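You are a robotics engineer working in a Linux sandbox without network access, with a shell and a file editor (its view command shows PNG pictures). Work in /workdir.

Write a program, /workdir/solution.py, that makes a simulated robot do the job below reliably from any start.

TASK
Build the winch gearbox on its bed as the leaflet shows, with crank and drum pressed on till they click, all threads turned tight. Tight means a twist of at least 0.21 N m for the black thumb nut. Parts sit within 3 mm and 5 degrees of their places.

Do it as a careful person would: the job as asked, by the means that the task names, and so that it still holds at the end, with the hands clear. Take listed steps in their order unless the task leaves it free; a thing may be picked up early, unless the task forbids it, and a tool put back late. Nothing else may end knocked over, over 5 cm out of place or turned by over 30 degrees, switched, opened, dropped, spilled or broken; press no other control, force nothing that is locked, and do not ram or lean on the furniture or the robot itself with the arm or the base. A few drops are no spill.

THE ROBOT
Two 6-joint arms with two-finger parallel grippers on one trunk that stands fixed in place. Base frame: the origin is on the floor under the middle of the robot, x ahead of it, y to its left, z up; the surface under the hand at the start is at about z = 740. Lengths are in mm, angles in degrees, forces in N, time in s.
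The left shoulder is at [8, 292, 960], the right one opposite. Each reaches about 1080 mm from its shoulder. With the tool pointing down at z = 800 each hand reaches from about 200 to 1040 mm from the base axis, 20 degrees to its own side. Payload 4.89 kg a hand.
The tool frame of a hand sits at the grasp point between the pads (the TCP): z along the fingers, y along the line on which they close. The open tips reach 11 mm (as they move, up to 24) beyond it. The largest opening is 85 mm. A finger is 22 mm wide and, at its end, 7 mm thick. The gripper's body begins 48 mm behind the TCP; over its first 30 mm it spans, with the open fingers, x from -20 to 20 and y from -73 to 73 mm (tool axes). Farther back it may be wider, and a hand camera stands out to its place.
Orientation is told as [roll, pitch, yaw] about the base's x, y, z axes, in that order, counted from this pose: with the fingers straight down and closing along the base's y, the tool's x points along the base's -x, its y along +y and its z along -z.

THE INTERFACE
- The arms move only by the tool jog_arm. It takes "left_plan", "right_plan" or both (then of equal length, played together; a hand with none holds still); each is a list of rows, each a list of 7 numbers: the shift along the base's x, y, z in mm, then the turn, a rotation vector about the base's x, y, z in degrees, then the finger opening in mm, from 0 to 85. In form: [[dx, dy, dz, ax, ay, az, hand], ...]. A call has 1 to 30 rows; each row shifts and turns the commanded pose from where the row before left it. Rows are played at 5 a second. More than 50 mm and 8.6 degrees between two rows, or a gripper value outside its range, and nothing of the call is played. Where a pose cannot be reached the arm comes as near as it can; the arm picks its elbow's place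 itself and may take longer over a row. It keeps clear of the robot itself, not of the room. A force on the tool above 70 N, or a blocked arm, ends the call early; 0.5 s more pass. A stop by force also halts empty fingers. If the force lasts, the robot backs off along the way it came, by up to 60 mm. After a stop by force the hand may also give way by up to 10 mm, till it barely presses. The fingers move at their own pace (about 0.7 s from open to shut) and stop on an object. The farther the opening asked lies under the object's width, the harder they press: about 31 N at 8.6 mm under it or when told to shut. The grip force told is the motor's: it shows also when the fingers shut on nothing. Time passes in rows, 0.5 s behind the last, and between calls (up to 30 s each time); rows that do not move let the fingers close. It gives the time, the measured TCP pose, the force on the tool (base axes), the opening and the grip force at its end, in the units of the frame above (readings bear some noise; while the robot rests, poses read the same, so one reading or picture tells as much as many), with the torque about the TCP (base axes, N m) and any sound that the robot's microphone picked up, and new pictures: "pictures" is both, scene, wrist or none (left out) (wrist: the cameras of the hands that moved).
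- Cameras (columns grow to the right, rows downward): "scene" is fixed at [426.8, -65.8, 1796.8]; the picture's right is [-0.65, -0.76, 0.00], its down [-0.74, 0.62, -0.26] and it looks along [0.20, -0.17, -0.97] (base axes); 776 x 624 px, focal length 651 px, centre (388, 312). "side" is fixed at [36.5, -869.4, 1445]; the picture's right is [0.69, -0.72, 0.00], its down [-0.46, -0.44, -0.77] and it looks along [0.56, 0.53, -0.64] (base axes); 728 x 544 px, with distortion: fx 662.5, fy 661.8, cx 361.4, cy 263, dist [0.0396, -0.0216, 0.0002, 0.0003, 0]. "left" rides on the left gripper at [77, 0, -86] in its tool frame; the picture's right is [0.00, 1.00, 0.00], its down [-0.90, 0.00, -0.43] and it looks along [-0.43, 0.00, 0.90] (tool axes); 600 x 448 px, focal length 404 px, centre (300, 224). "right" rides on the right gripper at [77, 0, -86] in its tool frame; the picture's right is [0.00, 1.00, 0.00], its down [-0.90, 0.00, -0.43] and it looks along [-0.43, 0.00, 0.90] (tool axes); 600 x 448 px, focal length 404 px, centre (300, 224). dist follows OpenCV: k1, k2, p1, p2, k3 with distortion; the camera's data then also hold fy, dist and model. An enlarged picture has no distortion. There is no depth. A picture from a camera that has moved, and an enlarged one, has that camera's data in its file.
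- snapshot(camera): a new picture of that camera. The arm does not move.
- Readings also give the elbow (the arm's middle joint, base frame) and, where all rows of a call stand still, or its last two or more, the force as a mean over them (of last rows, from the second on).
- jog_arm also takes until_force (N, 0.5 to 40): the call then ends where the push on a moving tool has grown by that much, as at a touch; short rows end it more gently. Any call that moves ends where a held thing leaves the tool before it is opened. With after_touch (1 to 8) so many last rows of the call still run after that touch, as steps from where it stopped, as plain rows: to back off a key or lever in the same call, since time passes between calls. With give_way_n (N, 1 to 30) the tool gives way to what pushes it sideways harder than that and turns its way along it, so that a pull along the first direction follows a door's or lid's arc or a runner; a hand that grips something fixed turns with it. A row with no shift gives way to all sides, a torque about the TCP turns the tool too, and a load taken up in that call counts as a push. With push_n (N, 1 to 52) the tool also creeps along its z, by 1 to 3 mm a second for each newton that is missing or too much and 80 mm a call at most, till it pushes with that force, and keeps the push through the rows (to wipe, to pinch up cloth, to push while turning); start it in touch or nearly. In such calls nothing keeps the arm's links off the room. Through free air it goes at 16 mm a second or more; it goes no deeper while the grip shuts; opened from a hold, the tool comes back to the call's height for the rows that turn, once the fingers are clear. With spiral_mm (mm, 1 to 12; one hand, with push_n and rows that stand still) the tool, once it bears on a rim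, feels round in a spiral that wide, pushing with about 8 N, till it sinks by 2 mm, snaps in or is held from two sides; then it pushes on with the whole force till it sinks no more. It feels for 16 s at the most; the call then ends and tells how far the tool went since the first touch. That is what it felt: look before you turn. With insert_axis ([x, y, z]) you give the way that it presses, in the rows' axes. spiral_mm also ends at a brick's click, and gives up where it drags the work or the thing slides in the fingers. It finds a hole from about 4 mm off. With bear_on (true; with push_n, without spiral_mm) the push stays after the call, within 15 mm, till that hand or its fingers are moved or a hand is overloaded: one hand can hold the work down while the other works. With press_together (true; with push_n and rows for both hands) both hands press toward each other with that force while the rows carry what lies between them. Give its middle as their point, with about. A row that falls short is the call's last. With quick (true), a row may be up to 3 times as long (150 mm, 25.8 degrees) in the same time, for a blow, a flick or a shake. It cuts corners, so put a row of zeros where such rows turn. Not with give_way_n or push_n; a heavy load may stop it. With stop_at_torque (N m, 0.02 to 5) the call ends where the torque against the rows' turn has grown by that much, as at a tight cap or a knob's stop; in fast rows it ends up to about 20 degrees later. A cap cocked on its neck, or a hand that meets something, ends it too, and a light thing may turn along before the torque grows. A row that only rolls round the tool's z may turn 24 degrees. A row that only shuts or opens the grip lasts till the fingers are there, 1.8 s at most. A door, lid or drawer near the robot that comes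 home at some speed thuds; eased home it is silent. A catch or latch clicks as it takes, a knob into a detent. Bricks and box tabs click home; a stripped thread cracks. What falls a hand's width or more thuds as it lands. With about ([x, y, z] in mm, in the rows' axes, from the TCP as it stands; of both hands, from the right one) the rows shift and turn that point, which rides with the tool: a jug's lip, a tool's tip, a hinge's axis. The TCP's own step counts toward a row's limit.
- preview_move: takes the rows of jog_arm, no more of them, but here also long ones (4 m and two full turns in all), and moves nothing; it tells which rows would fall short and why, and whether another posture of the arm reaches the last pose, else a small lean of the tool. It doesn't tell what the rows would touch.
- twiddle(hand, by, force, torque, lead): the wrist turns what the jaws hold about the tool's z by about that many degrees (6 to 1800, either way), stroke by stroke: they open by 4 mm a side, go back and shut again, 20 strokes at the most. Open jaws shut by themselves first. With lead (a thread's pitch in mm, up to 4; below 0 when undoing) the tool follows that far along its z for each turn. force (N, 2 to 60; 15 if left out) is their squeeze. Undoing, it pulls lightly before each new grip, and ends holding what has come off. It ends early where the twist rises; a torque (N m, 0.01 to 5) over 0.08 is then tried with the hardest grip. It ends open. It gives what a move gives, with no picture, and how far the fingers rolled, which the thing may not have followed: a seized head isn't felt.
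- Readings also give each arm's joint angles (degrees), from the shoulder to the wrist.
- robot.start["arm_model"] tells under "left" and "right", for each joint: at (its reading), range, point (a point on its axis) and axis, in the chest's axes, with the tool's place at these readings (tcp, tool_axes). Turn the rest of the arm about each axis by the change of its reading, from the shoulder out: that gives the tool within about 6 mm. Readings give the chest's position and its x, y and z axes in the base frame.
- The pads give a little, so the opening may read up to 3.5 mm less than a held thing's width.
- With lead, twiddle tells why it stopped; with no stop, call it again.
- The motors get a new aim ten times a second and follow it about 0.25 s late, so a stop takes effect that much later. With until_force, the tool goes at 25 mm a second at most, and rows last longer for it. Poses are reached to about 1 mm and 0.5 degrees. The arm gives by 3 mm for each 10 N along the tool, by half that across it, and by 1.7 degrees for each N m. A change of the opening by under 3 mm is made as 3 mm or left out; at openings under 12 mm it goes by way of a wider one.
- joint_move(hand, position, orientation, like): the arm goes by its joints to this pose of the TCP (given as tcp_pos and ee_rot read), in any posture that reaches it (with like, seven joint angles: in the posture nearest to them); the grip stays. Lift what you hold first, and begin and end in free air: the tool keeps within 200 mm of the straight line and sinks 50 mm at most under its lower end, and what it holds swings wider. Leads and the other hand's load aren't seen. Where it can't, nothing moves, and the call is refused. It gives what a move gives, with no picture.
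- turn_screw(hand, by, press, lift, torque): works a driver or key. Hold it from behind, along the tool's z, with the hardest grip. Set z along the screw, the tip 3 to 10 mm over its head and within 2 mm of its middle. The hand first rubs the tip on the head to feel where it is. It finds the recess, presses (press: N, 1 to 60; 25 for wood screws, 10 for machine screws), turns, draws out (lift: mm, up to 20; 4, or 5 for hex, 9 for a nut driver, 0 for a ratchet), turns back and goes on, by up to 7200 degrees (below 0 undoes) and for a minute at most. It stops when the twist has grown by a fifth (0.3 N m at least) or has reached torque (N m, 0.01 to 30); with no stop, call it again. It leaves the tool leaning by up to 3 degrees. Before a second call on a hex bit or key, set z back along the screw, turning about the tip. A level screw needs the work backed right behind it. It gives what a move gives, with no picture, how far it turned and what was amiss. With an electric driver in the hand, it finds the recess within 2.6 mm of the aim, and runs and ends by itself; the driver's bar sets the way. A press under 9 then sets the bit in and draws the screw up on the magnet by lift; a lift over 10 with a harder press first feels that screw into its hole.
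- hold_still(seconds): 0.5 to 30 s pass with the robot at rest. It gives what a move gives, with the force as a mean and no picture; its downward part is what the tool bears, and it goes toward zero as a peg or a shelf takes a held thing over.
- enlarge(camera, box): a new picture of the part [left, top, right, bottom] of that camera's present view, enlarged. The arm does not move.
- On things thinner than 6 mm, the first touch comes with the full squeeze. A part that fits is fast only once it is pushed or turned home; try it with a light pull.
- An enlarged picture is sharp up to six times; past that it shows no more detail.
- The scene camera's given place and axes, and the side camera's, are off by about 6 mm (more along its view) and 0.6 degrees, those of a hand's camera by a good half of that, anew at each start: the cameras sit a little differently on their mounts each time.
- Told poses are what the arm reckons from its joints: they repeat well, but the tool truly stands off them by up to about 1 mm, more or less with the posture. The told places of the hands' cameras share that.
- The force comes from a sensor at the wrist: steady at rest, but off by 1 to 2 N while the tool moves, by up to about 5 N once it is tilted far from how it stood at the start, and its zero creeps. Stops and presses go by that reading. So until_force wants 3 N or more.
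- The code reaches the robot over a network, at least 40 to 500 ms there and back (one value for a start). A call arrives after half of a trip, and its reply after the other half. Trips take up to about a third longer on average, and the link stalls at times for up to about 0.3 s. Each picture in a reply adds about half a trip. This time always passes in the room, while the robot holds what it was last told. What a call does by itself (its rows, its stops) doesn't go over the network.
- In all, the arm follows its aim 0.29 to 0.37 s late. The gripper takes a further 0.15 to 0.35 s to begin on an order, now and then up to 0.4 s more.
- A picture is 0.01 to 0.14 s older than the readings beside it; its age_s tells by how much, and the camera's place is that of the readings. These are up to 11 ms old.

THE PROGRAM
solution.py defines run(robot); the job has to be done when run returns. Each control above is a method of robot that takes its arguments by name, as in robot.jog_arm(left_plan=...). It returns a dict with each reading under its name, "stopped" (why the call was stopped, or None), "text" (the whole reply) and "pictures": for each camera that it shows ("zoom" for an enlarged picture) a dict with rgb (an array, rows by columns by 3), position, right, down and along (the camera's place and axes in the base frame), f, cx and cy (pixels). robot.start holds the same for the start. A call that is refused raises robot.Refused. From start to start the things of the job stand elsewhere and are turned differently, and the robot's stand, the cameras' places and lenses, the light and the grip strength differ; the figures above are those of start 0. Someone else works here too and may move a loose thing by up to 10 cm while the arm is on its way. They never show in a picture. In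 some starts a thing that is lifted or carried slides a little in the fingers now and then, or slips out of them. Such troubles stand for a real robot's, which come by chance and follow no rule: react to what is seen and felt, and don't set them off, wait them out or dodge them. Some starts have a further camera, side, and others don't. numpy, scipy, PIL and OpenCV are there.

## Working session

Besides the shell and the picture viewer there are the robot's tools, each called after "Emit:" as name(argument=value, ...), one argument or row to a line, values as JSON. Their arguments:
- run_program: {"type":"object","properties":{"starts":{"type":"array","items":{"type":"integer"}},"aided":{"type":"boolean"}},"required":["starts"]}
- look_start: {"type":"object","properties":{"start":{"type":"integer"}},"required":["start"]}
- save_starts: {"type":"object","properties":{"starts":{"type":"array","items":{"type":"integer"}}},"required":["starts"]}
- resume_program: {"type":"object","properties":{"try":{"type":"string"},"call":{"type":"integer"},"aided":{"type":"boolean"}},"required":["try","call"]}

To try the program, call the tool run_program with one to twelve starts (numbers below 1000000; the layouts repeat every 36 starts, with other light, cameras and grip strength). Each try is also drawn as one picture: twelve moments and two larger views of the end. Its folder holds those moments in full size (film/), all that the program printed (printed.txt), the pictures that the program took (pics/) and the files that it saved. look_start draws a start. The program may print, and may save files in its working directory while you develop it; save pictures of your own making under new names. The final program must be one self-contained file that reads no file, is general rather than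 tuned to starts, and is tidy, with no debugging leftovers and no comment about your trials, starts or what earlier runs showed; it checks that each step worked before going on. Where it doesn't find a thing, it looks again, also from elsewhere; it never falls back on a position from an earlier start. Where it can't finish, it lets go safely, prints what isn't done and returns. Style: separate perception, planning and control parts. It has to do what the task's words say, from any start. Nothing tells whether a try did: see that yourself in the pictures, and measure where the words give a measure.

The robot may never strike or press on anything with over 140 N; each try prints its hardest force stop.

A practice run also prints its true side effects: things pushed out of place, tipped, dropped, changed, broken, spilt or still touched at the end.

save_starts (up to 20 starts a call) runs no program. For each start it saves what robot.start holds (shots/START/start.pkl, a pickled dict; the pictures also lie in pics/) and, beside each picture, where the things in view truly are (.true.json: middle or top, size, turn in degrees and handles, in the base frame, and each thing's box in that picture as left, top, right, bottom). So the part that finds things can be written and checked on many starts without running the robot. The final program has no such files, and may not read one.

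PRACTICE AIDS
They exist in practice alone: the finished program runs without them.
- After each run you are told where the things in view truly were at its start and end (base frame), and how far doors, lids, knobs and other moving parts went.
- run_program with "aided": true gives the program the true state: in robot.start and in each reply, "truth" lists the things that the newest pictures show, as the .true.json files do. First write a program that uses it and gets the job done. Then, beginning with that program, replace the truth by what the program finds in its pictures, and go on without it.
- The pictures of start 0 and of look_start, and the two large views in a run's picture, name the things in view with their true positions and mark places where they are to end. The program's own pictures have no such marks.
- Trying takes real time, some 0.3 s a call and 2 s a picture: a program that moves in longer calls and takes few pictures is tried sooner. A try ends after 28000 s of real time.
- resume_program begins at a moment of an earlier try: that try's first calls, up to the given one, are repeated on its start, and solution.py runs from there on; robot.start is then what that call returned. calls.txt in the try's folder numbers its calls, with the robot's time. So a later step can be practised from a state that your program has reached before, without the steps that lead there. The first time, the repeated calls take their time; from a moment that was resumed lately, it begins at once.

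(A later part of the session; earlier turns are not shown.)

View /workdir/dev/t.png

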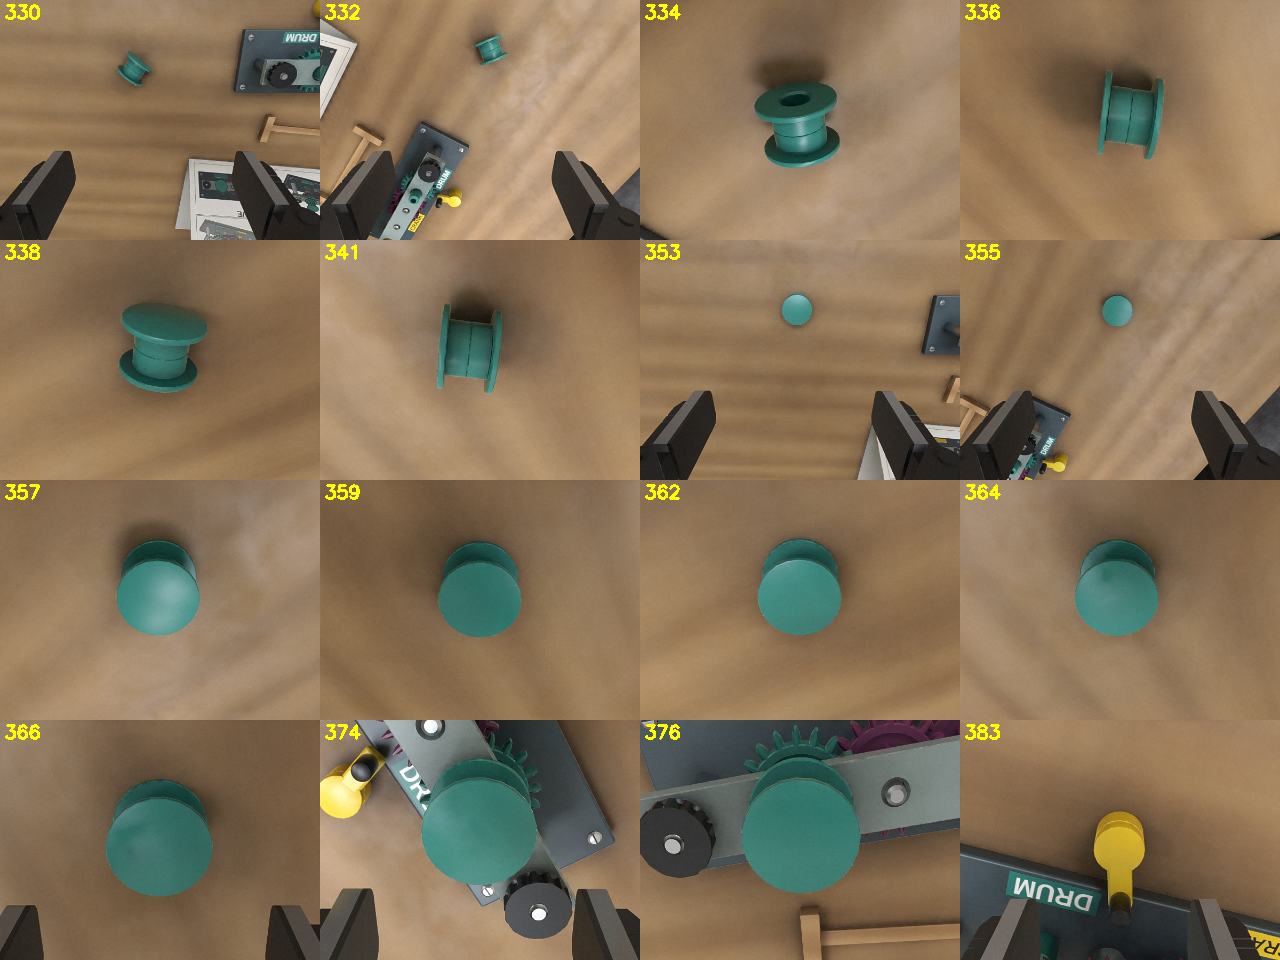

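Emit:
run_program(
  starts=[2024,2025,2026,2027,2028,2029,2030,2031,2032,2033,2034,2035],
  aided=false,
)

```text
start 2024: the program ran to its end; ended at 1103 s after 310 calls; force stops 0; side effects: none; picture: runs/033_start2024/film.png
truly, at the start (base frame, mm): steel axle middle [734.0, -9.0, 775.0], turned -84.0 degrees; steel axle middle [737.0, -39.0, 775.0], turned -84.0 degrees; steel axle middle [740.0, -68.0, 775.0], turned -84.0 degrees; steel axle middle [744.0, -98.0, 775.0], turned -84.0 degrees; short spacer middle [808.0, -485.0, 745.0], turned -125.0 degrees; long spacer middle [738.0, -575.0, 750.0], turned -135.0 degrees; crank pinion middle [825.0, -65.0, 767.0], turned 138.0 degrees; double gear middle [944.0, -9.0, 749.0], turned 116.0 degrees; double gear middle [1015.0, 98.0, 749.0], turned 88.0 degrees; drum gear middle [661.0, 30.0, 757.0], turned 24.0 degrees; bearing bridge middle [974.0, -193.0, 756.0], turned -86.0 degrees; black thumb nut middle [673.0, -145.0, 747.0], turned 131.0 degrees; black thumb nut middle [681.0, -358.0, 747.0], turned -61.0 degrees; hand crank middle [736.0, -352.0, 760.0], turned 88.0 degrees; string drum middle [959.0, -448.0, 754.0], turned 31.0 degrees; axle block middle [739.0, -54.0, 751.0], turned -84.0 degrees
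truly, at the end (base frame, mm): steel axle middle [832.0, -307.0, 782.0], turned -75.0 degrees; steel axle middle [832.0, -269.0, 782.0], turned -89.0 degrees; steel axle middle [832.0, -231.0, 782.0], turned -89.0 degrees; steel axle middle [833.0, -193.0, 782.0], turned -79.0 degrees; short spacer middle [832.0, -269.0, 775.0], turned -124.0 degrees; long spacer middle [832.0, -307.0, 780.0], turned -135.0 degrees; crank pinion middle [833.0, -193.0, 797.0], turned 133.0 degrees; double gear middle [832.0, -231.0, 779.0], turned 160.0 degrees; double gear middle [833.0, -269.0, 789.0], turned 72.0 degrees; drum gear middle [832.0, -307.0, 807.0], turned 24.0 degrees; bearing bridge middle [832.0, -250.0, 805.0], turned -90.0 degrees; black thumb nut middle [832.0, -358.0, 816.0], turned 108.0 degrees; black thumb nut middle [832.0, -142.0, 816.0], turned -77.0 degrees; hand crank middle [833.0, -203.0, 831.0], turned -89.0 degrees; string drum middle [832.0, -307.0, 825.0], turned 32.0 degrees
done: axle 1
done: axle 2
done: axle 3
done: axle 4
done: short spacer
done: long spacer
done: crank pinion
done: first double gear
second double gear: the fingers did not close on it
done: second double gear
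done: drum gear
done: bridge
done: thumb nut 1
done: thumb nut 2
done: drum
done: crank

start 2025: the program ran to its end; ended at 980 s after 276 calls; force stops 0; side effects: none; picture: runs/033_start2025/film.png
truly, at the start (base frame, mm): steel axle middle [863.0, 16.0, 775.0], turned -104.0 degrees; steel axle middle [856.0, -13.0, 775.0], turned -104.0 degrees; steel axle middle [849.0, -43.0, 775.0], turned -104.0 degrees; steel axle middle [842.0, -72.0, 775.0], turned -104.0 degrees; short spacer middle [722.0, -313.0, 745.0], turned -74.0 degrees; long spacer middle [1005.0, -459.0, 750.0], turned -105.0 degrees; crank pinion middle [746.0, 32.0, 767.0], turned 100.0 degrees; double gear middle [729.0, 126.0, 749.0], turned 40.0 degrees; double gear middle [946.0, -128.0, 749.0], turned -156.0 degrees; drum gear middle [681.0, -99.0, 757.0], turned -107.0 degrees; bearing bridge middle [934.0, -311.0, 756.0], turned -99.0 degrees; black thumb nut middle [742.0, -366.0, 747.0], turned 60.0 degrees; black thumb nut middle [796.0, -513.0, 747.0], turned -13.0 degrees; hand crank middle [889.0, -561.0, 760.0], turned -35.0 degrees; string drum middle [731.0, -175.0, 754.0], turned -12.0 degrees; red thumb nut middle [917.0, 310.0, 855.0], turned -90.0 degrees
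truly, at the end (base frame, mm): steel axle middle [832.0, -307.0, 782.0], turned -106.0 degrees; steel axle middle [832.0, -269.0, 782.0], turned -102.0 degrees; steel axle middle [832.0, -231.0, 782.0], turned -103.0 degrees; steel axle middle [832.0, -193.0, 782.0], turned -101.0 degrees; short spacer middle [832.0, -269.0, 775.0], turned -74.0 degrees; long spacer middle [832.0, -307.0, 780.0], turned -60.0 degrees; crank pinion middle [832.0, -192.0, 797.0], turned 120.0 degrees; double gear middle [832.0, -231.0, 779.0], turned 39.0 degrees; double gear middle [832.0, -269.0, 789.0], turned -157.0 degrees; drum gear middle [832.0, -307.0, 807.0], turned -108.0 degrees; bearing bridge middle [832.0, -249.0, 805.0], turned -90.0 degrees; black thumb nut middle [832.0, -142.0, 816.0], turned 34.0 degrees; black thumb nut middle [832.0, -358.0, 816.0], turned -36.0 degrees; hand crank middle [832.0, -202.0, 831.0], turned -90.0 degrees; string drum middle [832.0, -307.0, 825.0], turned -12.0 degrees
done: axle 1
done: axle 2
done: axle 3
done: axle 4
done: short spacer
done: long spacer
done: crank pinion
done: first double gear
done: second double gear
done: drum gear
done: bridge
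done: thumb nut 1
done: thumb nut 2
done: drum
done: crank

start 2026: the program ran to its end; ended at 1239 s after 335 calls; force stops 0; side effects: none; picture: runs/033_start2026/film.png
truly, at the start (base frame, mm): steel axle middle [855.0, 19.0, 775.0], turned -92.0 degrees; steel axle middle [854.0, -11.0, 775.0], turned -92.0 degrees; steel axle middle [853.0, -41.0, 775.0], turned -92.0 degrees; steel axle middle [853.0, -71.0, 775.0], turned -92.0 degrees; short spacer middle [986.0, -393.0, 745.0], turned 55.0 degrees; long spacer middle [733.0, -337.0, 750.0], turned -136.0 degrees; crank pinion middle [781.0, -105.0, 767.0], turned -24.0 degrees; double gear middle [685.0, -180.0, 749.0], turned 164.0 degrees; double gear middle [1010.0, 76.0, 749.0], turned 129.0 degrees; drum gear middle [973.0, -31.0, 757.0], turned 138.0 degrees; bearing bridge middle [994.0, -223.0, 756.0], turned -77.0 degrees; black thumb nut middle [773.0, -263.0, 747.0], turned 171.0 degrees; black thumb nut middle [938.0, -561.0, 747.0], turned 164.0 degrees; hand crank middle [765.0, -544.0, 760.0], turned 120.0 degrees; string drum middle [944.0, -486.0, 754.0], turned -18.0 degrees
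truly, at the end (base frame, mm): steel axle middle [882.0, -307.0, 782.0], turned -100.0 degrees; steel axle middle [882.0, -269.0, 782.0], turned -101.0 degrees; steel axle middle [882.0, -231.0, 782.0], turned -90.0 degrees; steel axle middle [882.0, -193.0, 782.0], turned -90.0 degrees; short spacer middle [882.0, -269.0, 775.0], turned 69.0 degrees; long spacer middle [882.0, -308.0, 780.0], turned -134.0 degrees; crank pinion middle [883.0, -193.0, 797.0], turned -79.0 degrees; double gear middle [882.0, -231.0, 779.0], turned -170.0 degrees; double gear middle [882.0, -269.0, 789.0], turned 114.0 degrees; drum gear middle [882.0, -308.0, 807.0], turned 136.0 degrees; bearing bridge middle [882.0, -250.0, 805.0], turned -90.0 degrees; black thumb nut middle [882.0, -142.0, 816.0], turned 140.0 degrees; black thumb nut middle [882.0, -358.0, 816.0], turned 136.0 degrees; hand crank middle [883.0, -203.0, 831.0], turned -88.0 degrees; string drum middle [882.0, -308.0, 825.0], turned -6.0 degrees
done: axle 1
done: axle 2
done: axle 3
done: axle 4
done: short spacer
done: long spacer
done: crank pinion
done: first double gear
done: second double gear
done: drum gear
done: bridge
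done: thumb nut 1
thumb nut 2: stopped in row 9 (right hand): the held thing left the tool; the commanded pose is now the measured one
done: thumb nut 2
drum: stopped in row 5 (right hand): the held thing left the tool; the commanded pose is now the measured one
done: drum
done: crank

start 2027: the program ran to its end; ended at 939 s after 274 calls; force stops 0; side effects: none; picture: runs/033_start2027/film.png
truly, at the start (base frame, mm): steel axle middle [792.0, -69.0, 775.0], turned -86.0 degrees; steel axle middle [794.0, -99.0, 775.0], turned -86.0 degrees; steel axle middle [796.0, -129.0, 775.0], turned -86.0 degrees; steel axle middle [798.0, -159.0, 775.0], turned -86.0 degrees; short spacer middle [893.0, -414.0, 745.0], turned -82.0 degrees; long spacer middle [816.0, -641.0, 750.0], turned 173.0 degrees; crank pinion middle [982.0, -125.0, 767.0], turned 122.0 degrees; double gear middle [691.0, -328.0, 749.0], turned -68.0 degrees; double gear middle [878.0, -147.0, 749.0], turned 131.0 degrees; drum gear middle [867.0, -55.0, 757.0], turned -175.0 degrees; bearing bridge middle [954.0, -300.0, 756.0], turned -90.0 degrees; black thumb nut middle [705.0, -593.0, 747.0], turned -103.0 degrees; black thumb nut middle [930.0, -507.0, 747.0], turned 160.0 degrees; hand crank middle [878.0, -589.0, 760.0], turned -133.0 degrees; string drum middle [655.0, -524.0, 754.0], turned 23.0 degrees
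truly, at the end (base frame, mm): steel axle middle [832.0, -407.0, 782.0], turned -77.0 degrees; steel axle middle [832.0, -369.0, 782.0], turned -97.0 degrees; steel axle middle [832.0, -331.0, 782.0], turned -94.0 degrees; steel axle middle [832.0, -293.0, 782.0], turned -91.0 degrees; short spacer middle [832.0, -369.0, 775.0], turned -19.0 degrees; long spacer middle [833.0, -407.0, 780.0], turned 174.0 degrees; crank pinion middle [832.0, -292.0, 797.0], turned -154.0 degrees; double gear middle [832.0, -331.0, 779.0], turned -116.0 degrees; double gear middle [832.0, -368.0, 789.0], turned 160.0 degrees; drum gear middle [832.0, -407.0, 807.0], turned -178.0 degrees; bearing bridge middle [832.0, -350.0, 805.0], turned -90.0 degrees; black thumb nut middle [832.0, -242.0, 816.0], turned -127.0 degrees; black thumb nut middle [832.0, -458.0, 816.0], turned 133.0 degrees; hand crank middle [833.0, -302.0, 831.0], turned -89.0 degrees; string drum middle [832.0, -407.0, 825.0], turned 23.0 degrees
done: axle 1
done: axle 2
done: axle 3
done: axle 4
done: short spacer
done: long spacer
done: crank pinion
done: first double gear
done: second double gear
done: drum gear
done: bridge
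done: thumb nut 1
done: thumb nut 2
done: drum
done: crank

start 2028: the program ran to its end; ended at 1123 s after 328 calls; force stops 0; side effects: none; picture: runs/033_start2028/film.png
truly, at the start (base frame, mm): steel axle middle [840.0, 76.0, 775.0], turned -97.0 degrees; steel axle middle [837.0, 46.0, 775.0], turned -97.0 degrees; steel axle middle [833.0, 17.0, 775.0], turned -97.0 degrees; steel axle middle [829.0, -13.0, 775.0], turned -97.0 degrees; short spacer middle [723.0, -461.0, 745.0], turned -110.0 degrees; long spacer middle [1038.0, -621.0, 750.0], turned 7.0 degrees; crank pinion middle [794.0, -83.0, 767.0], turned -131.0 degrees; double gear middle [909.0, -28.0, 749.0], turned 81.0 degrees; double gear middle [1042.0, -99.0, 749.0], turned -128.0 degrees; drum gear middle [675.0, -87.0, 757.0], turned -87.0 degrees; bearing bridge middle [1000.0, -298.0, 756.0], turned -94.0 degrees; black thumb nut middle [811.0, -254.0, 747.0], turned 14.0 degrees; black thumb nut middle [790.0, -352.0, 747.0], turned -165.0 degrees; hand crank middle [924.0, -555.0, 760.0], turned -81.0 degrees; string drum middle [775.0, -628.0, 754.0], turned -13.0 degrees
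truly, at the end (base frame, mm): steel axle middle [882.0, -307.0, 782.0], turned -104.0 degrees; steel axle middle [882.0, -269.0, 782.0], turned 10.0 degrees; steel axle middle [882.0, -231.0, 782.0], turned -103.0 degrees; steel axle middle [882.0, -193.0, 782.0], turned -102.0 degrees; short spacer middle [882.0, -269.0, 775.0], turned -111.0 degrees; long spacer middle [882.0, -307.0, 780.0], turned -52.0 degrees; crank pinion middle [882.0, -193.0, 797.0], turned -131.0 degrees; double gear middle [882.0, -231.0, 779.0], turned 149.0 degrees; double gear middle [882.0, -269.0, 789.0], turned -124.0 degrees; drum gear middle [883.0, -307.0, 807.0], turned -86.0 degrees; bearing bridge middle [883.0, -250.0, 805.0], turned -90.0 degrees; black thumb nut middle [882.0, -358.0, 816.0], turned -60.0 degrees; black thumb nut middle [882.0, -142.0, 816.0], turned 175.0 degrees; hand crank middle [882.0, -203.0, 831.0], turned -91.0 degrees; string drum middle [883.0, -307.0, 825.0], turned -13.0 degrees
done: axle 1
done: axle 2
axle 3: stopped in row 5 (right hand): the held thing left the tool; the commanded pose is now the measured one
done: axle 3
done: axle 4
done: short spacer
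done: long spacer
done: crank pinion
first double gear: the fingers did not close on it
done: first double gear
done: second double gear
done: drum gear
done: bridge
done: thumb nut 1
done: thumb nut 2
done: drum
done: crank

start 2029: the program ran to its end; ended at 944 s after 279 calls; force stops 0; side effects: none; picture: runs/033_start2029/film.png
truly, at the start (base frame, mm): steel axle middle [500.0, 55.0, 775.0], turned -75.0 degrees; steel axle middle [508.0, 26.0, 775.0], turned -75.0 degrees; steel axle middle [516.0, -2.0, 775.0], turned -75.0 degrees; steel axle middle [523.0, -31.0, 775.0], turned -75.0 degrees; short spacer middle [505.0, -440.0, 745.0], turned 77.0 degrees; long spacer middle [601.0, -581.0, 750.0], turned -22.0 degrees; crank pinion middle [301.0, 5.0, 767.0], turned 13.0 degrees; double gear middle [648.0, 50.0, 749.0], turned 159.0 degrees; double gear middle [682.0, -47.0, 749.0], turned -36.0 degrees; drum gear middle [370.0, -144.0, 757.0], turned 100.0 degrees; bearing bridge middle [657.0, -253.0, 756.0], turned -91.0 degrees; black thumb nut middle [457.0, -296.0, 747.0], turned -14.0 degrees; black thumb nut middle [594.0, -290.0, 747.0], turned 36.0 degrees; hand crank middle [369.0, -252.0, 760.0], turned -17.0 degrees; string drum middle [583.0, -468.0, 754.0], turned -176.0 degrees; red thumb nut middle [617.0, 310.0, 855.0], turned -90.0 degrees
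truly, at the end (base frame, mm): steel axle middle [532.0, -307.0, 782.0], turned -87.0 degrees; steel axle middle [532.0, -269.0, 782.0], turned -79.0 degrees; steel axle middle [532.0, -231.0, 782.0], turned -74.0 degrees; steel axle middle [532.0, -192.0, 782.0], turned -77.0 degrees; short spacer middle [532.0, -269.0, 775.0], turned 81.0 degrees; long spacer middle [532.0, -307.0, 780.0], turned -22.0 degrees; crank pinion middle [532.0, -192.0, 797.0], turned 29.0 degrees; double gear middle [533.0, -269.0, 789.0], turned 163.0 degrees; double gear middle [532.0, -231.0, 779.0], turned -46.0 degrees; drum gear middle [532.0, -307.0, 807.0], turned 105.0 degrees; bearing bridge middle [532.0, -249.0, 805.0], turned -90.0 degrees; black thumb nut middle [532.0, -142.0, 816.0], turned -37.0 degrees; black thumb nut middle [532.0, -358.0, 816.0], turned 6.0 degrees; hand crank middle [532.0, -202.0, 831.0], turned -91.0 degrees; string drum middle [532.0, -307.0, 825.0], turned -176.0 degrees; red thumb nut middle [617.0, 530.0, 855.0], turned -90.0 degrees
done: axle 1
done: axle 2
done: axle 3
done: axle 4
done: short spacer
done: long spacer
done: crank pinion
done: first double gear
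done: second double gear
done: drum gear
done: bridge
done: thumb nut 1
done: thumb nut 2
done: drum
done: crank

start 2030: the program ran to its end; ended at 1155 s after 327 calls; force stops 0; side effects: none; picture: runs/033_start2030/film.png
truly, at the start (base frame, mm): steel axle middle [751.0, -48.0, 775.0], turned -115.0 degrees; steel axle middle [739.0, -75.0, 775.0], turned -115.0 degrees; steel axle middle [726.0, -103.0, 775.0], turned -115.0 degrees; steel axle middle [713.0, -130.0, 775.0], turned -115.0 degrees; short spacer middle [1012.0, -333.0, 745.0], turned -107.0 degrees; long spacer middle [1074.0, -541.0, 750.0], turned -94.0 degrees; crank pinion middle [717.0, -266.0, 767.0], turned -25.0 degrees; double gear middle [591.0, 23.0, 749.0], turned -80.0 degrees; double gear middle [989.0, -105.0, 749.0], turned -136.0 degrees; drum gear middle [1021.0, 120.0, 757.0], turned -114.0 degrees; bearing bridge middle [950.0, -301.0, 756.0], turned -83.0 degrees; black thumb nut middle [800.0, -485.0, 747.0], turned -12.0 degrees; black thumb nut middle [677.0, -454.0, 747.0], turned -36.0 degrees; hand crank middle [687.0, -532.0, 760.0], turned -24.0 degrees; string drum middle [870.0, -449.0, 754.0], turned 160.0 degrees; axle block middle [732.0, -89.0, 751.0], turned -115.0 degrees
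truly, at the end (base frame, mm): steel axle middle [833.0, -307.0, 782.0], turned -122.0 degrees; steel axle middle [832.0, -269.0, 782.0], turned -105.0 degrees; steel axle middle [832.0, -230.0, 782.0], turned -120.0 degrees; steel axle middle [832.0, -192.0, 782.0], turned -124.0 degrees; short spacer middle [832.0, -269.0, 775.0], turned -98.0 degrees; long spacer middle [833.0, -307.0, 780.0], turned -111.0 degrees; crank pinion middle [833.0, -192.0, 797.0], turned 2.0 degrees; double gear middle [832.0, -231.0, 779.0], turned -80.0 degrees; double gear middle [832.0, -269.0, 789.0], turned -92.0 degrees; drum gear middle [833.0, -307.0, 807.0], turned -123.0 degrees; bearing bridge middle [832.0, -250.0, 805.0], turned -90.0 degrees; black thumb nut middle [832.0, -358.0, 816.0], turned -37.0 degrees; black thumb nut middle [832.0, -142.0, 816.0], turned -57.0 degrees; hand crank middle [833.0, -202.0, 831.0], turned -89.0 degrees; string drum middle [833.0, -307.0, 825.0], turned 159.0 degrees
left camera: the bushes are not seen well enough
left camera: the bushes are not seen well enough
done: axle 1
done: axle 2
done: axle 3
done: axle 4
done: short spacer
done: long spacer
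done: crank pinion
done: first double gear
done: second double gear
drum gear: it is no longer where it was seen
done: drum gear
done: bridge
done: thumb nut 1
done: thumb nut 2
done: drum
done: crank

start 2031: the program ran to its end; ended at 963 s after 280 calls; force stops 0; side effects: none; picture: runs/033_start2031/film.png
truly, at the start (base frame, mm): steel axle middle [477.0, 10.0, 775.0], turned -84.0 degrees; steel axle middle [480.0, -20.0, 775.0], turned -84.0 degrees; steel axle middle [484.0, -50.0, 775.0], turned -84.0 degrees; steel axle middle [487.0, -79.0, 775.0], turned -84.0 degrees; short spacer middle [499.0, -132.0, 745.0], turned -178.0 degrees; long spacer middle [504.0, -216.0, 750.0], turned -104.0 degrees; crank pinion middle [760.0, 54.0, 767.0], turned 6.0 degrees; double gear middle [658.0, 4.0, 749.0], turned 154.0 degrees; double gear middle [764.0, -56.0, 749.0], turned -30.0 degrees; drum gear middle [691.0, 99.0, 757.0], turned -69.0 degrees; bearing bridge middle [785.0, -252.0, 756.0], turned -83.0 degrees; black thumb nut middle [621.0, -442.0, 747.0], turned -156.0 degrees; black thumb nut middle [717.0, -453.0, 747.0], turned 82.0 degrees; hand crank middle [565.0, -195.0, 760.0], turned -175.0 degrees; string drum middle [905.0, -567.0, 754.0], turned -38.0 degrees; scrap tub middle [682.0, 205.0, 757.0], turned -90.0 degrees
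truly, at the end (base frame, mm): steel axle middle [632.0, -307.0, 782.0], turned -77.0 degrees; steel axle middle [632.0, -269.0, 782.0], turned -91.0 degrees; steel axle middle [632.0, -231.0, 782.0], turned -91.0 degrees; steel axle middle [632.0, -193.0, 782.0], turned -92.0 degrees; short spacer middle [632.0, -269.0, 775.0], turned -177.0 degrees; long spacer middle [633.0, -307.0, 780.0], turned -105.0 degrees; crank pinion middle [633.0, -193.0, 797.0], turned 6.0 degrees; double gear middle [632.0, -231.0, 779.0], turned 152.0 degrees; double gear middle [633.0, -269.0, 789.0], turned -28.0 degrees; drum gear middle [633.0, -307.0, 807.0], turned -69.0 degrees; bearing bridge middle [633.0, -250.0, 805.0], turned -90.0 degrees; black thumb nut middle [632.0, -142.0, 816.0], turned -179.0 degrees; black thumb nut middle [632.0, -358.0, 816.0], turned 59.0 degrees; hand crank middle [632.0, -203.0, 831.0], turned -91.0 degrees; string drum middle [633.0, -307.0, 825.0], turned -38.0 degrees; red thumb nut middle [717.0, 530.0, 855.0], turned -90.0 degrees
done: axle 1
done: axle 2
done: axle 3
done: axle 4
done: short spacer
done: long spacer
done: crank pinion
done: first double gear
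done: second double gear
done: drum gear
done: bridge
done: thumb nut 1
done: thumb nut 2
done: drum
done: crank

start 2032: the program ran to its end; ended at 969 s after 284 calls; force stops 0; side effects: none; picture: runs/033_start2032/film.png
truly, at the start (base frame, mm): steel axle middle [701.0, 73.0, 775.0], turned -75.0 degrees; steel axle middle [709.0, 44.0, 775.0], turned -75.0 degrees; steel axle middle [717.0, 16.0, 775.0], turned -75.0 degrees; steel axle middle [725.0, -13.0, 775.0], turned -75.0 degrees; short spacer middle [789.0, -420.0, 745.0], turned -37.0 degrees; long spacer middle [812.0, -549.0, 750.0], turned 51.0 degrees; crank pinion middle [631.0, -289.0, 767.0], turned -27.0 degrees; double gear middle [564.0, 41.0, 749.0], turned 30.0 degrees; double gear middle [824.0, -85.0, 749.0], turned 34.0 degrees; drum gear middle [800.0, 67.0, 757.0], turned -129.0 degrees; bearing bridge middle [894.0, -233.0, 756.0], turned -90.0 degrees; black thumb nut middle [739.0, -424.0, 747.0], turned 97.0 degrees; black thumb nut middle [798.0, -500.0, 747.0], turned -66.0 degrees; hand crank middle [827.0, -309.0, 760.0], turned 3.0 degrees; string drum middle [626.0, -486.0, 754.0], turned 122.0 degrees; axle block middle [713.0, 30.0, 751.0], turned -75.0 degrees
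truly, at the end (base frame, mm): steel axle middle [732.0, -307.0, 782.0], turned -74.0 degrees; steel axle middle [732.0, -269.0, 782.0], turned -74.0 degrees; steel axle middle [732.0, -231.0, 782.0], turned -76.0 degrees; steel axle middle [732.0, -192.0, 782.0], turned -76.0 degrees; short spacer middle [732.0, -269.0, 775.0], turned -54.0 degrees; long spacer middle [733.0, -307.0, 780.0], turned 51.0 degrees; crank pinion middle [732.0, -192.0, 798.0], turned 2.0 degrees; double gear middle [732.0, -231.0, 779.0], turned 28.0 degrees; double gear middle [732.0, -269.0, 789.0], turned 33.0 degrees; drum gear middle [733.0, -307.0, 807.0], turned -131.0 degrees; bearing bridge middle [733.0, -250.0, 805.0], turned -90.0 degrees; black thumb nut middle [732.0, -142.0, 816.0], turned 82.0 degrees; black thumb nut middle [732.0, -358.0, 816.0], turned -91.0 degrees; hand crank middle [734.0, -202.0, 831.0], turned -80.0 degrees; string drum middle [733.0, -307.0, 825.0], turned 122.0 degrees
done: axle 1
done: axle 2
done: axle 3
done: axle 4
done: short spacer
done: long spacer
done: crank pinion
done: first double gear
done: second double gear
done: drum gear
done: bridge
done: thumb nut 1
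done: thumb nut 2
done: drum
done: crank

start 2033: the program ran to its end; ended at 1050 s after 295 calls; force stops 0; side effects: none; picture: runs/033_start2033/film.png
truly, at the start (base frame, mm): steel axle middle [515.0, 71.0, 775.0], turned -92.0 degrees; steel axle middle [514.0, 41.0, 775.0], turned -92.0 degrees; steel axle middle [513.0, 11.0, 775.0], turned -92.0 degrees; steel axle middle [511.0, -19.0, 775.0], turned -92.0 degrees; short spacer middle [426.0, -218.0, 745.0], turned -178.0 degrees; long spacer middle [734.0, -434.0, 750.0], turned -105.0 degrees; crank pinion middle [809.0, 42.0, 767.0], turned -139.0 degrees; double gear middle [329.0, -78.0, 749.0], turned 141.0 degrees; double gear middle [715.0, -79.0, 749.0], turned -69.0 degrees; drum gear middle [642.0, 29.0, 757.0], turned -130.0 degrees; bearing bridge middle [650.0, -264.0, 756.0], turned -89.0 degrees; black thumb nut middle [665.0, -594.0, 747.0], turned -22.0 degrees; black thumb nut middle [708.0, -218.0, 747.0], turned -173.0 degrees; hand crank middle [458.0, -265.0, 760.0], turned -163.0 degrees; string drum middle [641.0, -432.0, 754.0], turned 99.0 degrees; red thumb nut middle [617.0, 310.0, 855.0], turned -90.0 degrees
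truly, at the end (base frame, mm): steel axle middle [532.0, -307.0, 782.0], turned -97.0 degrees; steel axle middle [532.0, -269.0, 782.0], turned -79.0 degrees; steel axle middle [532.0, -231.0, 782.0], turned -95.0 degrees; steel axle middle [532.0, -193.0, 782.0], turned -89.0 degrees; short spacer middle [532.0, -269.0, 775.0], turned 180.0 degrees; long spacer middle [532.0, -308.0, 780.0], turned -109.0 degrees; crank pinion middle [532.0, -193.0, 797.0], turned -176.0 degrees; double gear middle [532.0, -231.0, 779.0], turned 172.0 degrees; double gear middle [531.0, -269.0, 789.0], turned -82.0 degrees; drum gear middle [532.0, -308.0, 807.0], turned -126.0 degrees; bearing bridge middle [532.0, -250.0, 805.0], turned -90.0 degrees; black thumb nut middle [532.0, -142.0, 816.0], turned -47.0 degrees; black thumb nut middle [532.0, -358.0, 816.0], turned 164.0 degrees; hand crank middle [534.0, -202.0, 831.0], turned -79.0 degrees; string drum middle [532.0, -308.0, 825.0], turned 98.0 degrees; red thumb nut middle [617.0, 530.0, 855.0], turned -90.0 degrees
done: axle 1
done: axle 2
done: axle 3
done: axle 4
done: short spacer
done: long spacer
done: crank pinion
done: first double gear
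done: second double gear
done: drum gear
done: bridge
done: thumb nut 1
done: thumb nut 2
done: drum
crank: it is no longer where it was seen
done: crank

start 2034: the program ran to its end; ended at 1125 s after 360 calls; force stops 0; side effects: none; picture: runs/033_start2034/film.png
truly, at the start (base frame, mm): steel axle middle [732.0, 10.0, 775.0], turned -73.0 degrees; steel axle middle [740.0, -19.0, 775.0], turned -73.0 degrees; steel axle middle [749.0, -47.0, 775.0], turned -73.0 degrees; steel axle middle [758.0, -76.0, 775.0], turned -73.0 degrees; short spacer middle [927.0, -382.0, 745.0], turned -168.0 degrees; long spacer middle [1080.0, -569.0, 750.0], turned 104.0 degrees; crank pinion middle [875.0, -6.0, 767.0], turned -175.0 degrees; double gear middle [947.0, -43.0, 749.0], turned 11.0 degrees; double gear middle [640.0, -188.0, 749.0], turned 128.0 degrees; drum gear middle [1069.0, 93.0, 757.0], turned -35.0 degrees; bearing bridge middle [944.0, -216.0, 756.0], turned -77.0 degrees; black thumb nut middle [727.0, -414.0, 747.0], turned 171.0 degrees; black thumb nut middle [839.0, -603.0, 747.0], turned 175.0 degrees; hand crank middle [673.0, -460.0, 760.0], turned 115.0 degrees; string drum middle [708.0, -306.0, 754.0], turned -64.0 degrees; axle block middle [745.0, -33.0, 751.0], turned -73.0 degrees
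truly, at the end (base frame, mm): steel axle middle [832.0, -307.0, 782.0], turned -78.0 degrees; steel axle middle [832.0, -269.0, 782.0], turned -78.0 degrees; steel axle middle [832.0, -231.0, 782.0], turned -76.0 degrees; steel axle middle [832.0, -193.0, 782.0], turned -75.0 degrees; short spacer middle [831.0, -269.0, 775.0], turned -178.0 degrees; long spacer middle [832.0, -307.0, 780.0], turned 115.0 degrees; crank pinion middle [832.0, -193.0, 797.0], turned 139.0 degrees; double gear middle [832.0, -269.0, 789.0], turned -47.0 degrees; double gear middle [832.0, -231.0, 779.0], turned 151.0 degrees; drum gear middle [832.0, -307.0, 807.0], turned -72.0 degrees; bearing bridge middle [832.0, -250.0, 805.0], turned -90.0 degrees; black thumb nut middle [832.0, -142.0, 816.0], turned 167.0 degrees; black thumb nut middle [832.0, -358.0, 816.0], turned 143.0 degrees; hand crank middle [832.0, -203.0, 831.0], turned -90.0 degrees; string drum middle [832.0, -307.0, 825.0], turned -64.0 degrees
done: axle 1
done: axle 2
done: axle 3
done: axle 4
done: short spacer
done: long spacer
done: crank pinion
first double gear: stopped in row 11 (right hand): the held thing left the tool; the commanded pose is now the measured one
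done: first double gear
done: second double gear
done: drum gear
done: bridge
thumb nut 1: stopped in row 17 (right hand): the held thing left the tool; the commanded pose is now the measured one
done: thumb nut 1
thumb nut 2: stopped in row 10 (right hand): the held thing left the tool; the commanded pose is now the measured one
done: thumb nut 2
done: drum
done: crank

start 2035: the program ran to its end; ended at 1047 s after 286 calls; force stops 0; side effects: none; picture: runs/033_start2035/film.png
truly, at the start (base frame, mm): steel axle middle [718.0, 16.0, 775.0], turned -95.0 degrees; steel axle middle [716.0, -14.0, 775.0], turned -95.0 degrees; steel axle middle [713.0, -44.0, 775.0], turned -95.0 degrees; steel axle middle [710.0, -74.0, 775.0], turned -95.0 degrees; short spacer middle [787.0, -268.0, 745.0], turned -17.0 degrees; long spacer middle [563.0, -416.0, 750.0], turned 128.0 degrees; crank pinion middle [910.0, -139.0, 767.0], turned -70.0 degrees; double gear middle [808.0, 24.0, 749.0], turned 177.0 degrees; double gear middle [572.0, -127.0, 749.0], turned -110.0 degrees; drum gear middle [889.0, -68.0, 757.0], turned 93.0 degrees; bearing bridge middle [855.0, -373.0, 756.0], turned -90.0 degrees; black thumb nut middle [799.0, -683.0, 747.0], turned -20.0 degrees; black thumb nut middle [571.0, -314.0, 747.0], turned -130.0 degrees; hand crank middle [626.0, -353.0, 760.0], turned -79.0 degrees; string drum middle [799.0, -561.0, 754.0], turned 118.0 degrees; red thumb nut middle [817.0, 260.0, 855.0], turned -90.0 degrees
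truly, at the end (base frame, mm): steel axle middle [732.0, -357.0, 782.0], turned -107.0 degrees; steel axle middle [732.0, -319.0, 782.0], turned -96.0 degrees; steel axle middle [732.0, -281.0, 782.0], turned -100.0 degrees; steel axle middle [732.0, -243.0, 782.0], turned -95.0 degrees; short spacer middle [732.0, -319.0, 775.0], turned 26.0 degrees; long spacer middle [732.0, -357.0, 780.0], turned 127.0 degrees; crank pinion middle [732.0, -243.0, 797.0], turned -36.0 degrees; double gear middle [732.0, -319.0, 789.0], turned 171.0 degrees; double gear middle [732.0, -281.0, 779.0], turned -115.0 degrees; drum gear middle [733.0, -358.0, 807.0], turned 89.0 degrees; bearing bridge middle [733.0, -300.0, 805.0], turned -90.0 degrees; black thumb nut middle [732.0, -408.0, 816.0], turned -44.0 degrees; black thumb nut middle [732.0, -192.0, 816.0], turned -155.0 degrees; hand crank middle [732.0, -253.0, 831.0], turned -90.0 degrees; string drum middle [733.0, -358.0, 825.0], turned 118.0 degrees
done: axle 1
done: axle 2
done: axle 3
done: axle 4
done: short spacer
done: long spacer
done: crank pinion
done: first double gear
done: second double gear
done: drum gear
done: bridge
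done: thumb nut 1
done: thumb nut 2
done: drum
done: crank
```

```bash
cd /workdir; tail -n 24 runs/033_start2032/calls.txt | tr '\n' ';'; echo; tail -n 24 runs/033_start2033/calls.txt | tr '\n' ';'; python3 - <<'E'
import glob, cv2, numpy as np
rows = []
for r in ('033_start2032', '033_start2033'):
    fs = sorted(glob.glob(f'runs/{r}/pics/*_zoom.png'))[-3:]
    ims = []
    for f in fs:
        im = cv2.resize(cv2.imread(f), (420, 314))
        cv2.putText(im, r[-4:] + ' ' + f.split('/')[-1][:3], (4, 18), 0, 0.6, (0, 255, 255), 2)
        ims.append(im)
    rows.append(np.hstack(ims))
cv2.imwrite('dev/t.png', np.vstack(rows))
E
ls pics | head -30
```

```text
261 906.7 s jog_arm;262 908.2 s jog_arm;263 915.1 s jog_arm;264 915.1 s enlarge;265 916.9 s jog_arm;266 920.3 s jog_arm;267 922.5 s jog_arm;268 927.5 s jog_arm;269 932.3 s jog_arm;270 934.5 s jog_arm;271 936.9 s jog_arm;272 938.2 s jog_arm;273 945.6 s jog_arm;274 946.5 s jog_arm;275 948.3 s jog_arm;276 950.4 s jog_arm;277 951.9 s jog_arm;278 952.0 s enlarge;279 956.4 s jog_arm;280 956.5 s enlarge;281 960.0 s jog_arm;282 962.5 s jog_arm;283 964.6 s jog_arm;284 968.6 s jog_arm;
272 989.2 s enlarge;273 993.5 s jog_arm;274 993.8 s enlarge;275 1001.8 s jog_arm;276 1002.1 s enlarge;277 1004.2 s jog_arm;278 1007.9 s jog_arm;279 1009.5 s jog_arm;280 1013.7 s jog_arm;281 1017.6 s jog_arm;282 1020.0 s jog_arm;283 1022.5 s jog_arm;284 1023.8 s jog_arm;285 1025.4 s jog_arm;286 1027.7 s jog_arm;287 1028.0 s enlarge;288 1033.0 s jog_arm;289 1033.3 s enlarge;290 1036.4 s jog_arm;291 1039.1 s jog_arm;292 1042.0 s jog_arm;293 1044.3 s jog_arm;294 1046.1 s jog_arm;295 1049.8 s jog_arm;
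```

View /workdir/dev/t.png

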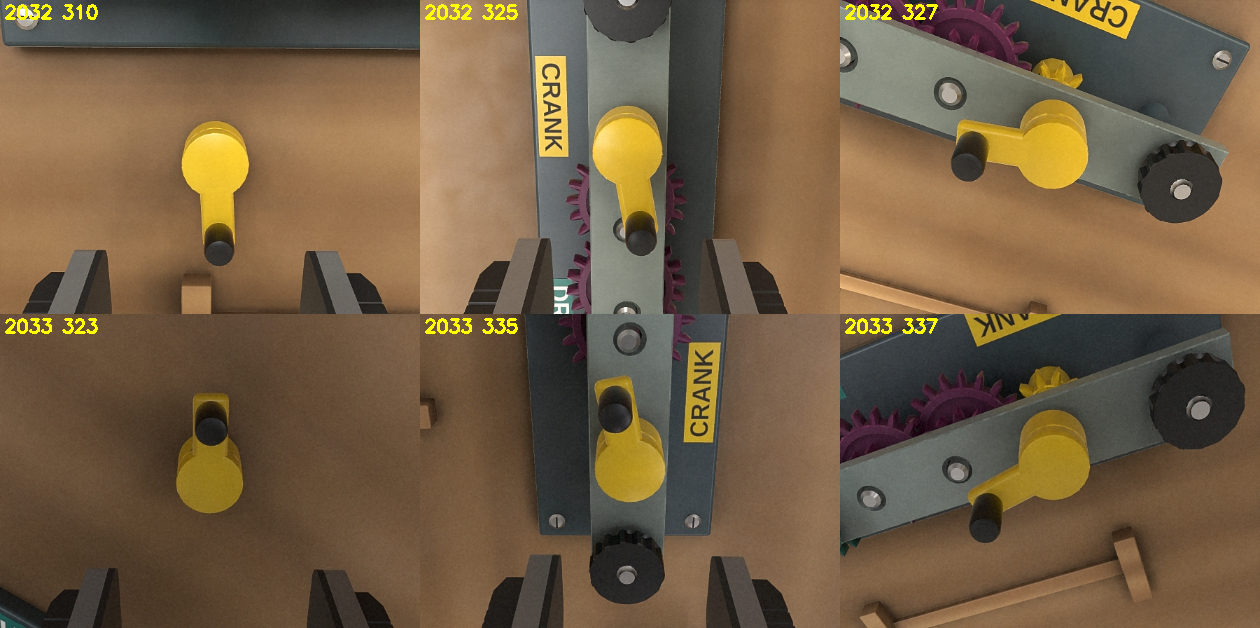

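```bash
cd /workdir; rm -rf src_033; cp -r src src_033; cat dev/mkres.py; cat dev/load.py | head -60; cat dev/t_seat2.py | head -50; ls -d runs/*/rec.pkl | sed 's/_start.*//' | sort | uniq -c | tr '\n' ';'
```

```text
"""mkres.py RUN:CALL ... [steps=N]  -> dev/h_res.py, a harness that resumes with the bench as it was known at that call"""
from replay import *
import base64, zlib
states={}; steps=1
for a in sys.argv[1:]:
    if a.startswith('steps='): steps=int(a[6:]); continue
    run,n=a.split(':'); n=int(n); R=load(run,False)
    assert R[n][1]!='enlarge',a
    note=dict(R[n+1][4]); lens={}
    for h in('left','right'):
        p=dict(R[0][3]['pictures'][h]); p['rgb']=None; lens[h]=p
    start={k:v for k,v in R[0][3].items() if k.endswith(('tcp_pos','ee_rot'))}
    b=bench_at(R[70][4]); spots=grid(b.bed.at[0]+np.arange(-300,300,12),b.bed.at[1]+np.arange(-450,330,12),[b.table])
    states[round(R[n][3]['time_s'],1),round(R[n][3]['right_tcp_pos'][0])]=(a,note,lens,start)
    print(a,R[n][3]['time_s'],note['stack'],note['to_do'],note['held'])
blob=base64.b64encode(zlib.compress(pickle.dumps(states))).decode()
src=open('h_main.py').read()
src+=f'''

import base64 as _b64, zlib as _zlib
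_STATES = _pickle.loads(_zlib.decompress(_b64.b64decode("{blob}")))
_STEPS = {steps}
''' + '''

class _Resumed:
    def __init__(self, rec, lens, start):
        self.rec, self.Refused = rec, rec.Refused
        self.start = dict(rec.start, **start, pictures={h: dict(p, rgb=np.zeros((448, 600, 3), np.uint8)) for h, p in lens.items()})

    def __getattr__(self, name):
        return getattr(self.rec, name)


def run(robot):
    rec = _state['rec'] = _Rec(robot)
    name, note, lens, start = _STATES[min(_STATES, key=lambda k: abs(k[0] - robot.start['time_s']) / 20 + abs(k[1] - robot.start['right_tcp_pos'][0]))]
    print(name)
    builder = Builder(_Resumed(rec, lens, start))
    b, bed = builder.bench, iter(BED)
    KN = {k.name: k for k in list(KIT) + [RACK, REST, LEAFLET]}
    b.bed = Pose(*note['bed'])
    for l in ('fixed', 'loose', 'fitted', 'missing'):
        for kn, col, bodies, at, ax in note[l]:
            getattr(b, l).append(Thing(KN.get(kn) or (Kind(kn, col, bodies) if bodies else next(bed)), Pose(at, ax)))
    b.spots = grid(b.bed.at[0] + np.arange(-204, 290, 12), b.bed.at[1] + np.arange(-444, 310, 12), [b.table])
    for h, arm in builder.hands.arms.items():
        a = note['arms'][h]
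        arm.reading, arm.mount, arm.gains, arm.opening = robot.start, Pose(a[0], a[1]), a[2], a[3]
    builder.to_do = builder.to_do[-note['to_do']:][:_STEPS]
    builder.scout.explore = lambda: None
    _drag = builder.drag
    def drag(thing, *plan):
        print('drag', thing.kind.name, thing.middle.round(), round(thing.tilt))
        _drag(thing, *plan)
    builder.drag = drag
    try:
        builder.build()
    except Exception:
        print(_tb.format_exc()[-500:])
    print(f"end, {len(builder.to_do)} to do")
'''
open('h_res.py','w').write(src)
import pickle, cv2, glob, sys, numpy as np
np.set_printoptions(precision=2, suppress=True, linewidth=170)
def core():
    ns = {'__name__': 'core'}
    import types
    m = types.ModuleType('core'); sys.modules['core'] = m
    for f in sorted(glob.glob('/workdir/src/*.py')):
        exec(compile(open(f).read(), f, 'exec'), m.__dict__)
    return m
def load(run, pics=True):
    f = open((glob.glob(f'/workdir/runs/{run}/rec.pkl') or glob.glob(f'/workdir/runs/{run}*/rec.pkl'))[0], 'rb'); out = []
    while True:
        try: x = pickle.load(f)
        except Exception: break
        if pics:
            for p in x[3]['pictures'].values(): p['rgb'] = cv2.imdecode(p['rgb'], 1)
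        while len(out) < x[0]: out.append((len(out), 'refused') + out[-1][2:])
        out.append(x)
    return out
def sheet(ims, cols, name='/workdir/dev/t.png', scale=1.0):
    ims = [cv2.resize(i, None, fx=scale, fy=scale, interpolation=cv2.INTER_AREA) for i in ims]
    h = max(i.shape[0] for i in ims); w = max(i.shape[1] for i in ims)
    ims = [np.pad(i, ((0, h - i.shape[0]), (0, w - i.shape[1]), (0, 0))) for i in ims]
    while len(ims) % cols: ims.append(ims[0] * 0)
    cv2.imwrite(name, np.vstack([np.hstack(ims[i:i + cols]) for i in range(0, len(ims), cols)])[..., ::-1])
from replay import *
ims=[]
R=load('014_start6',False)
for n in pics(R,'height_on_pin'):
    v=view_at(R,n); b=bench_at(R[n][4]); t=b.fitted[-1]
    ims.append(draw(v,[(t,(255,0,0))],text=f'{n} {t.kind.name}',size=300))
sheet(ims[:20],5)
      6 runs/009;      1 runs/010;      1 runs/011;     12 runs/012;      3 runs/013;     12 runs/014;      8 runs/015;     10 runs/016;     12 runs/017;     12 runs/018;     12 runs/019;     12 runs/020;      1 runs/021;      1 runs/022;      1 runs/023;      1 runs/024;      1 runs/025;      1 runs/026;      1 runs/027;     12 runs/028;      1 runs/029;     12 runs/030;
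```

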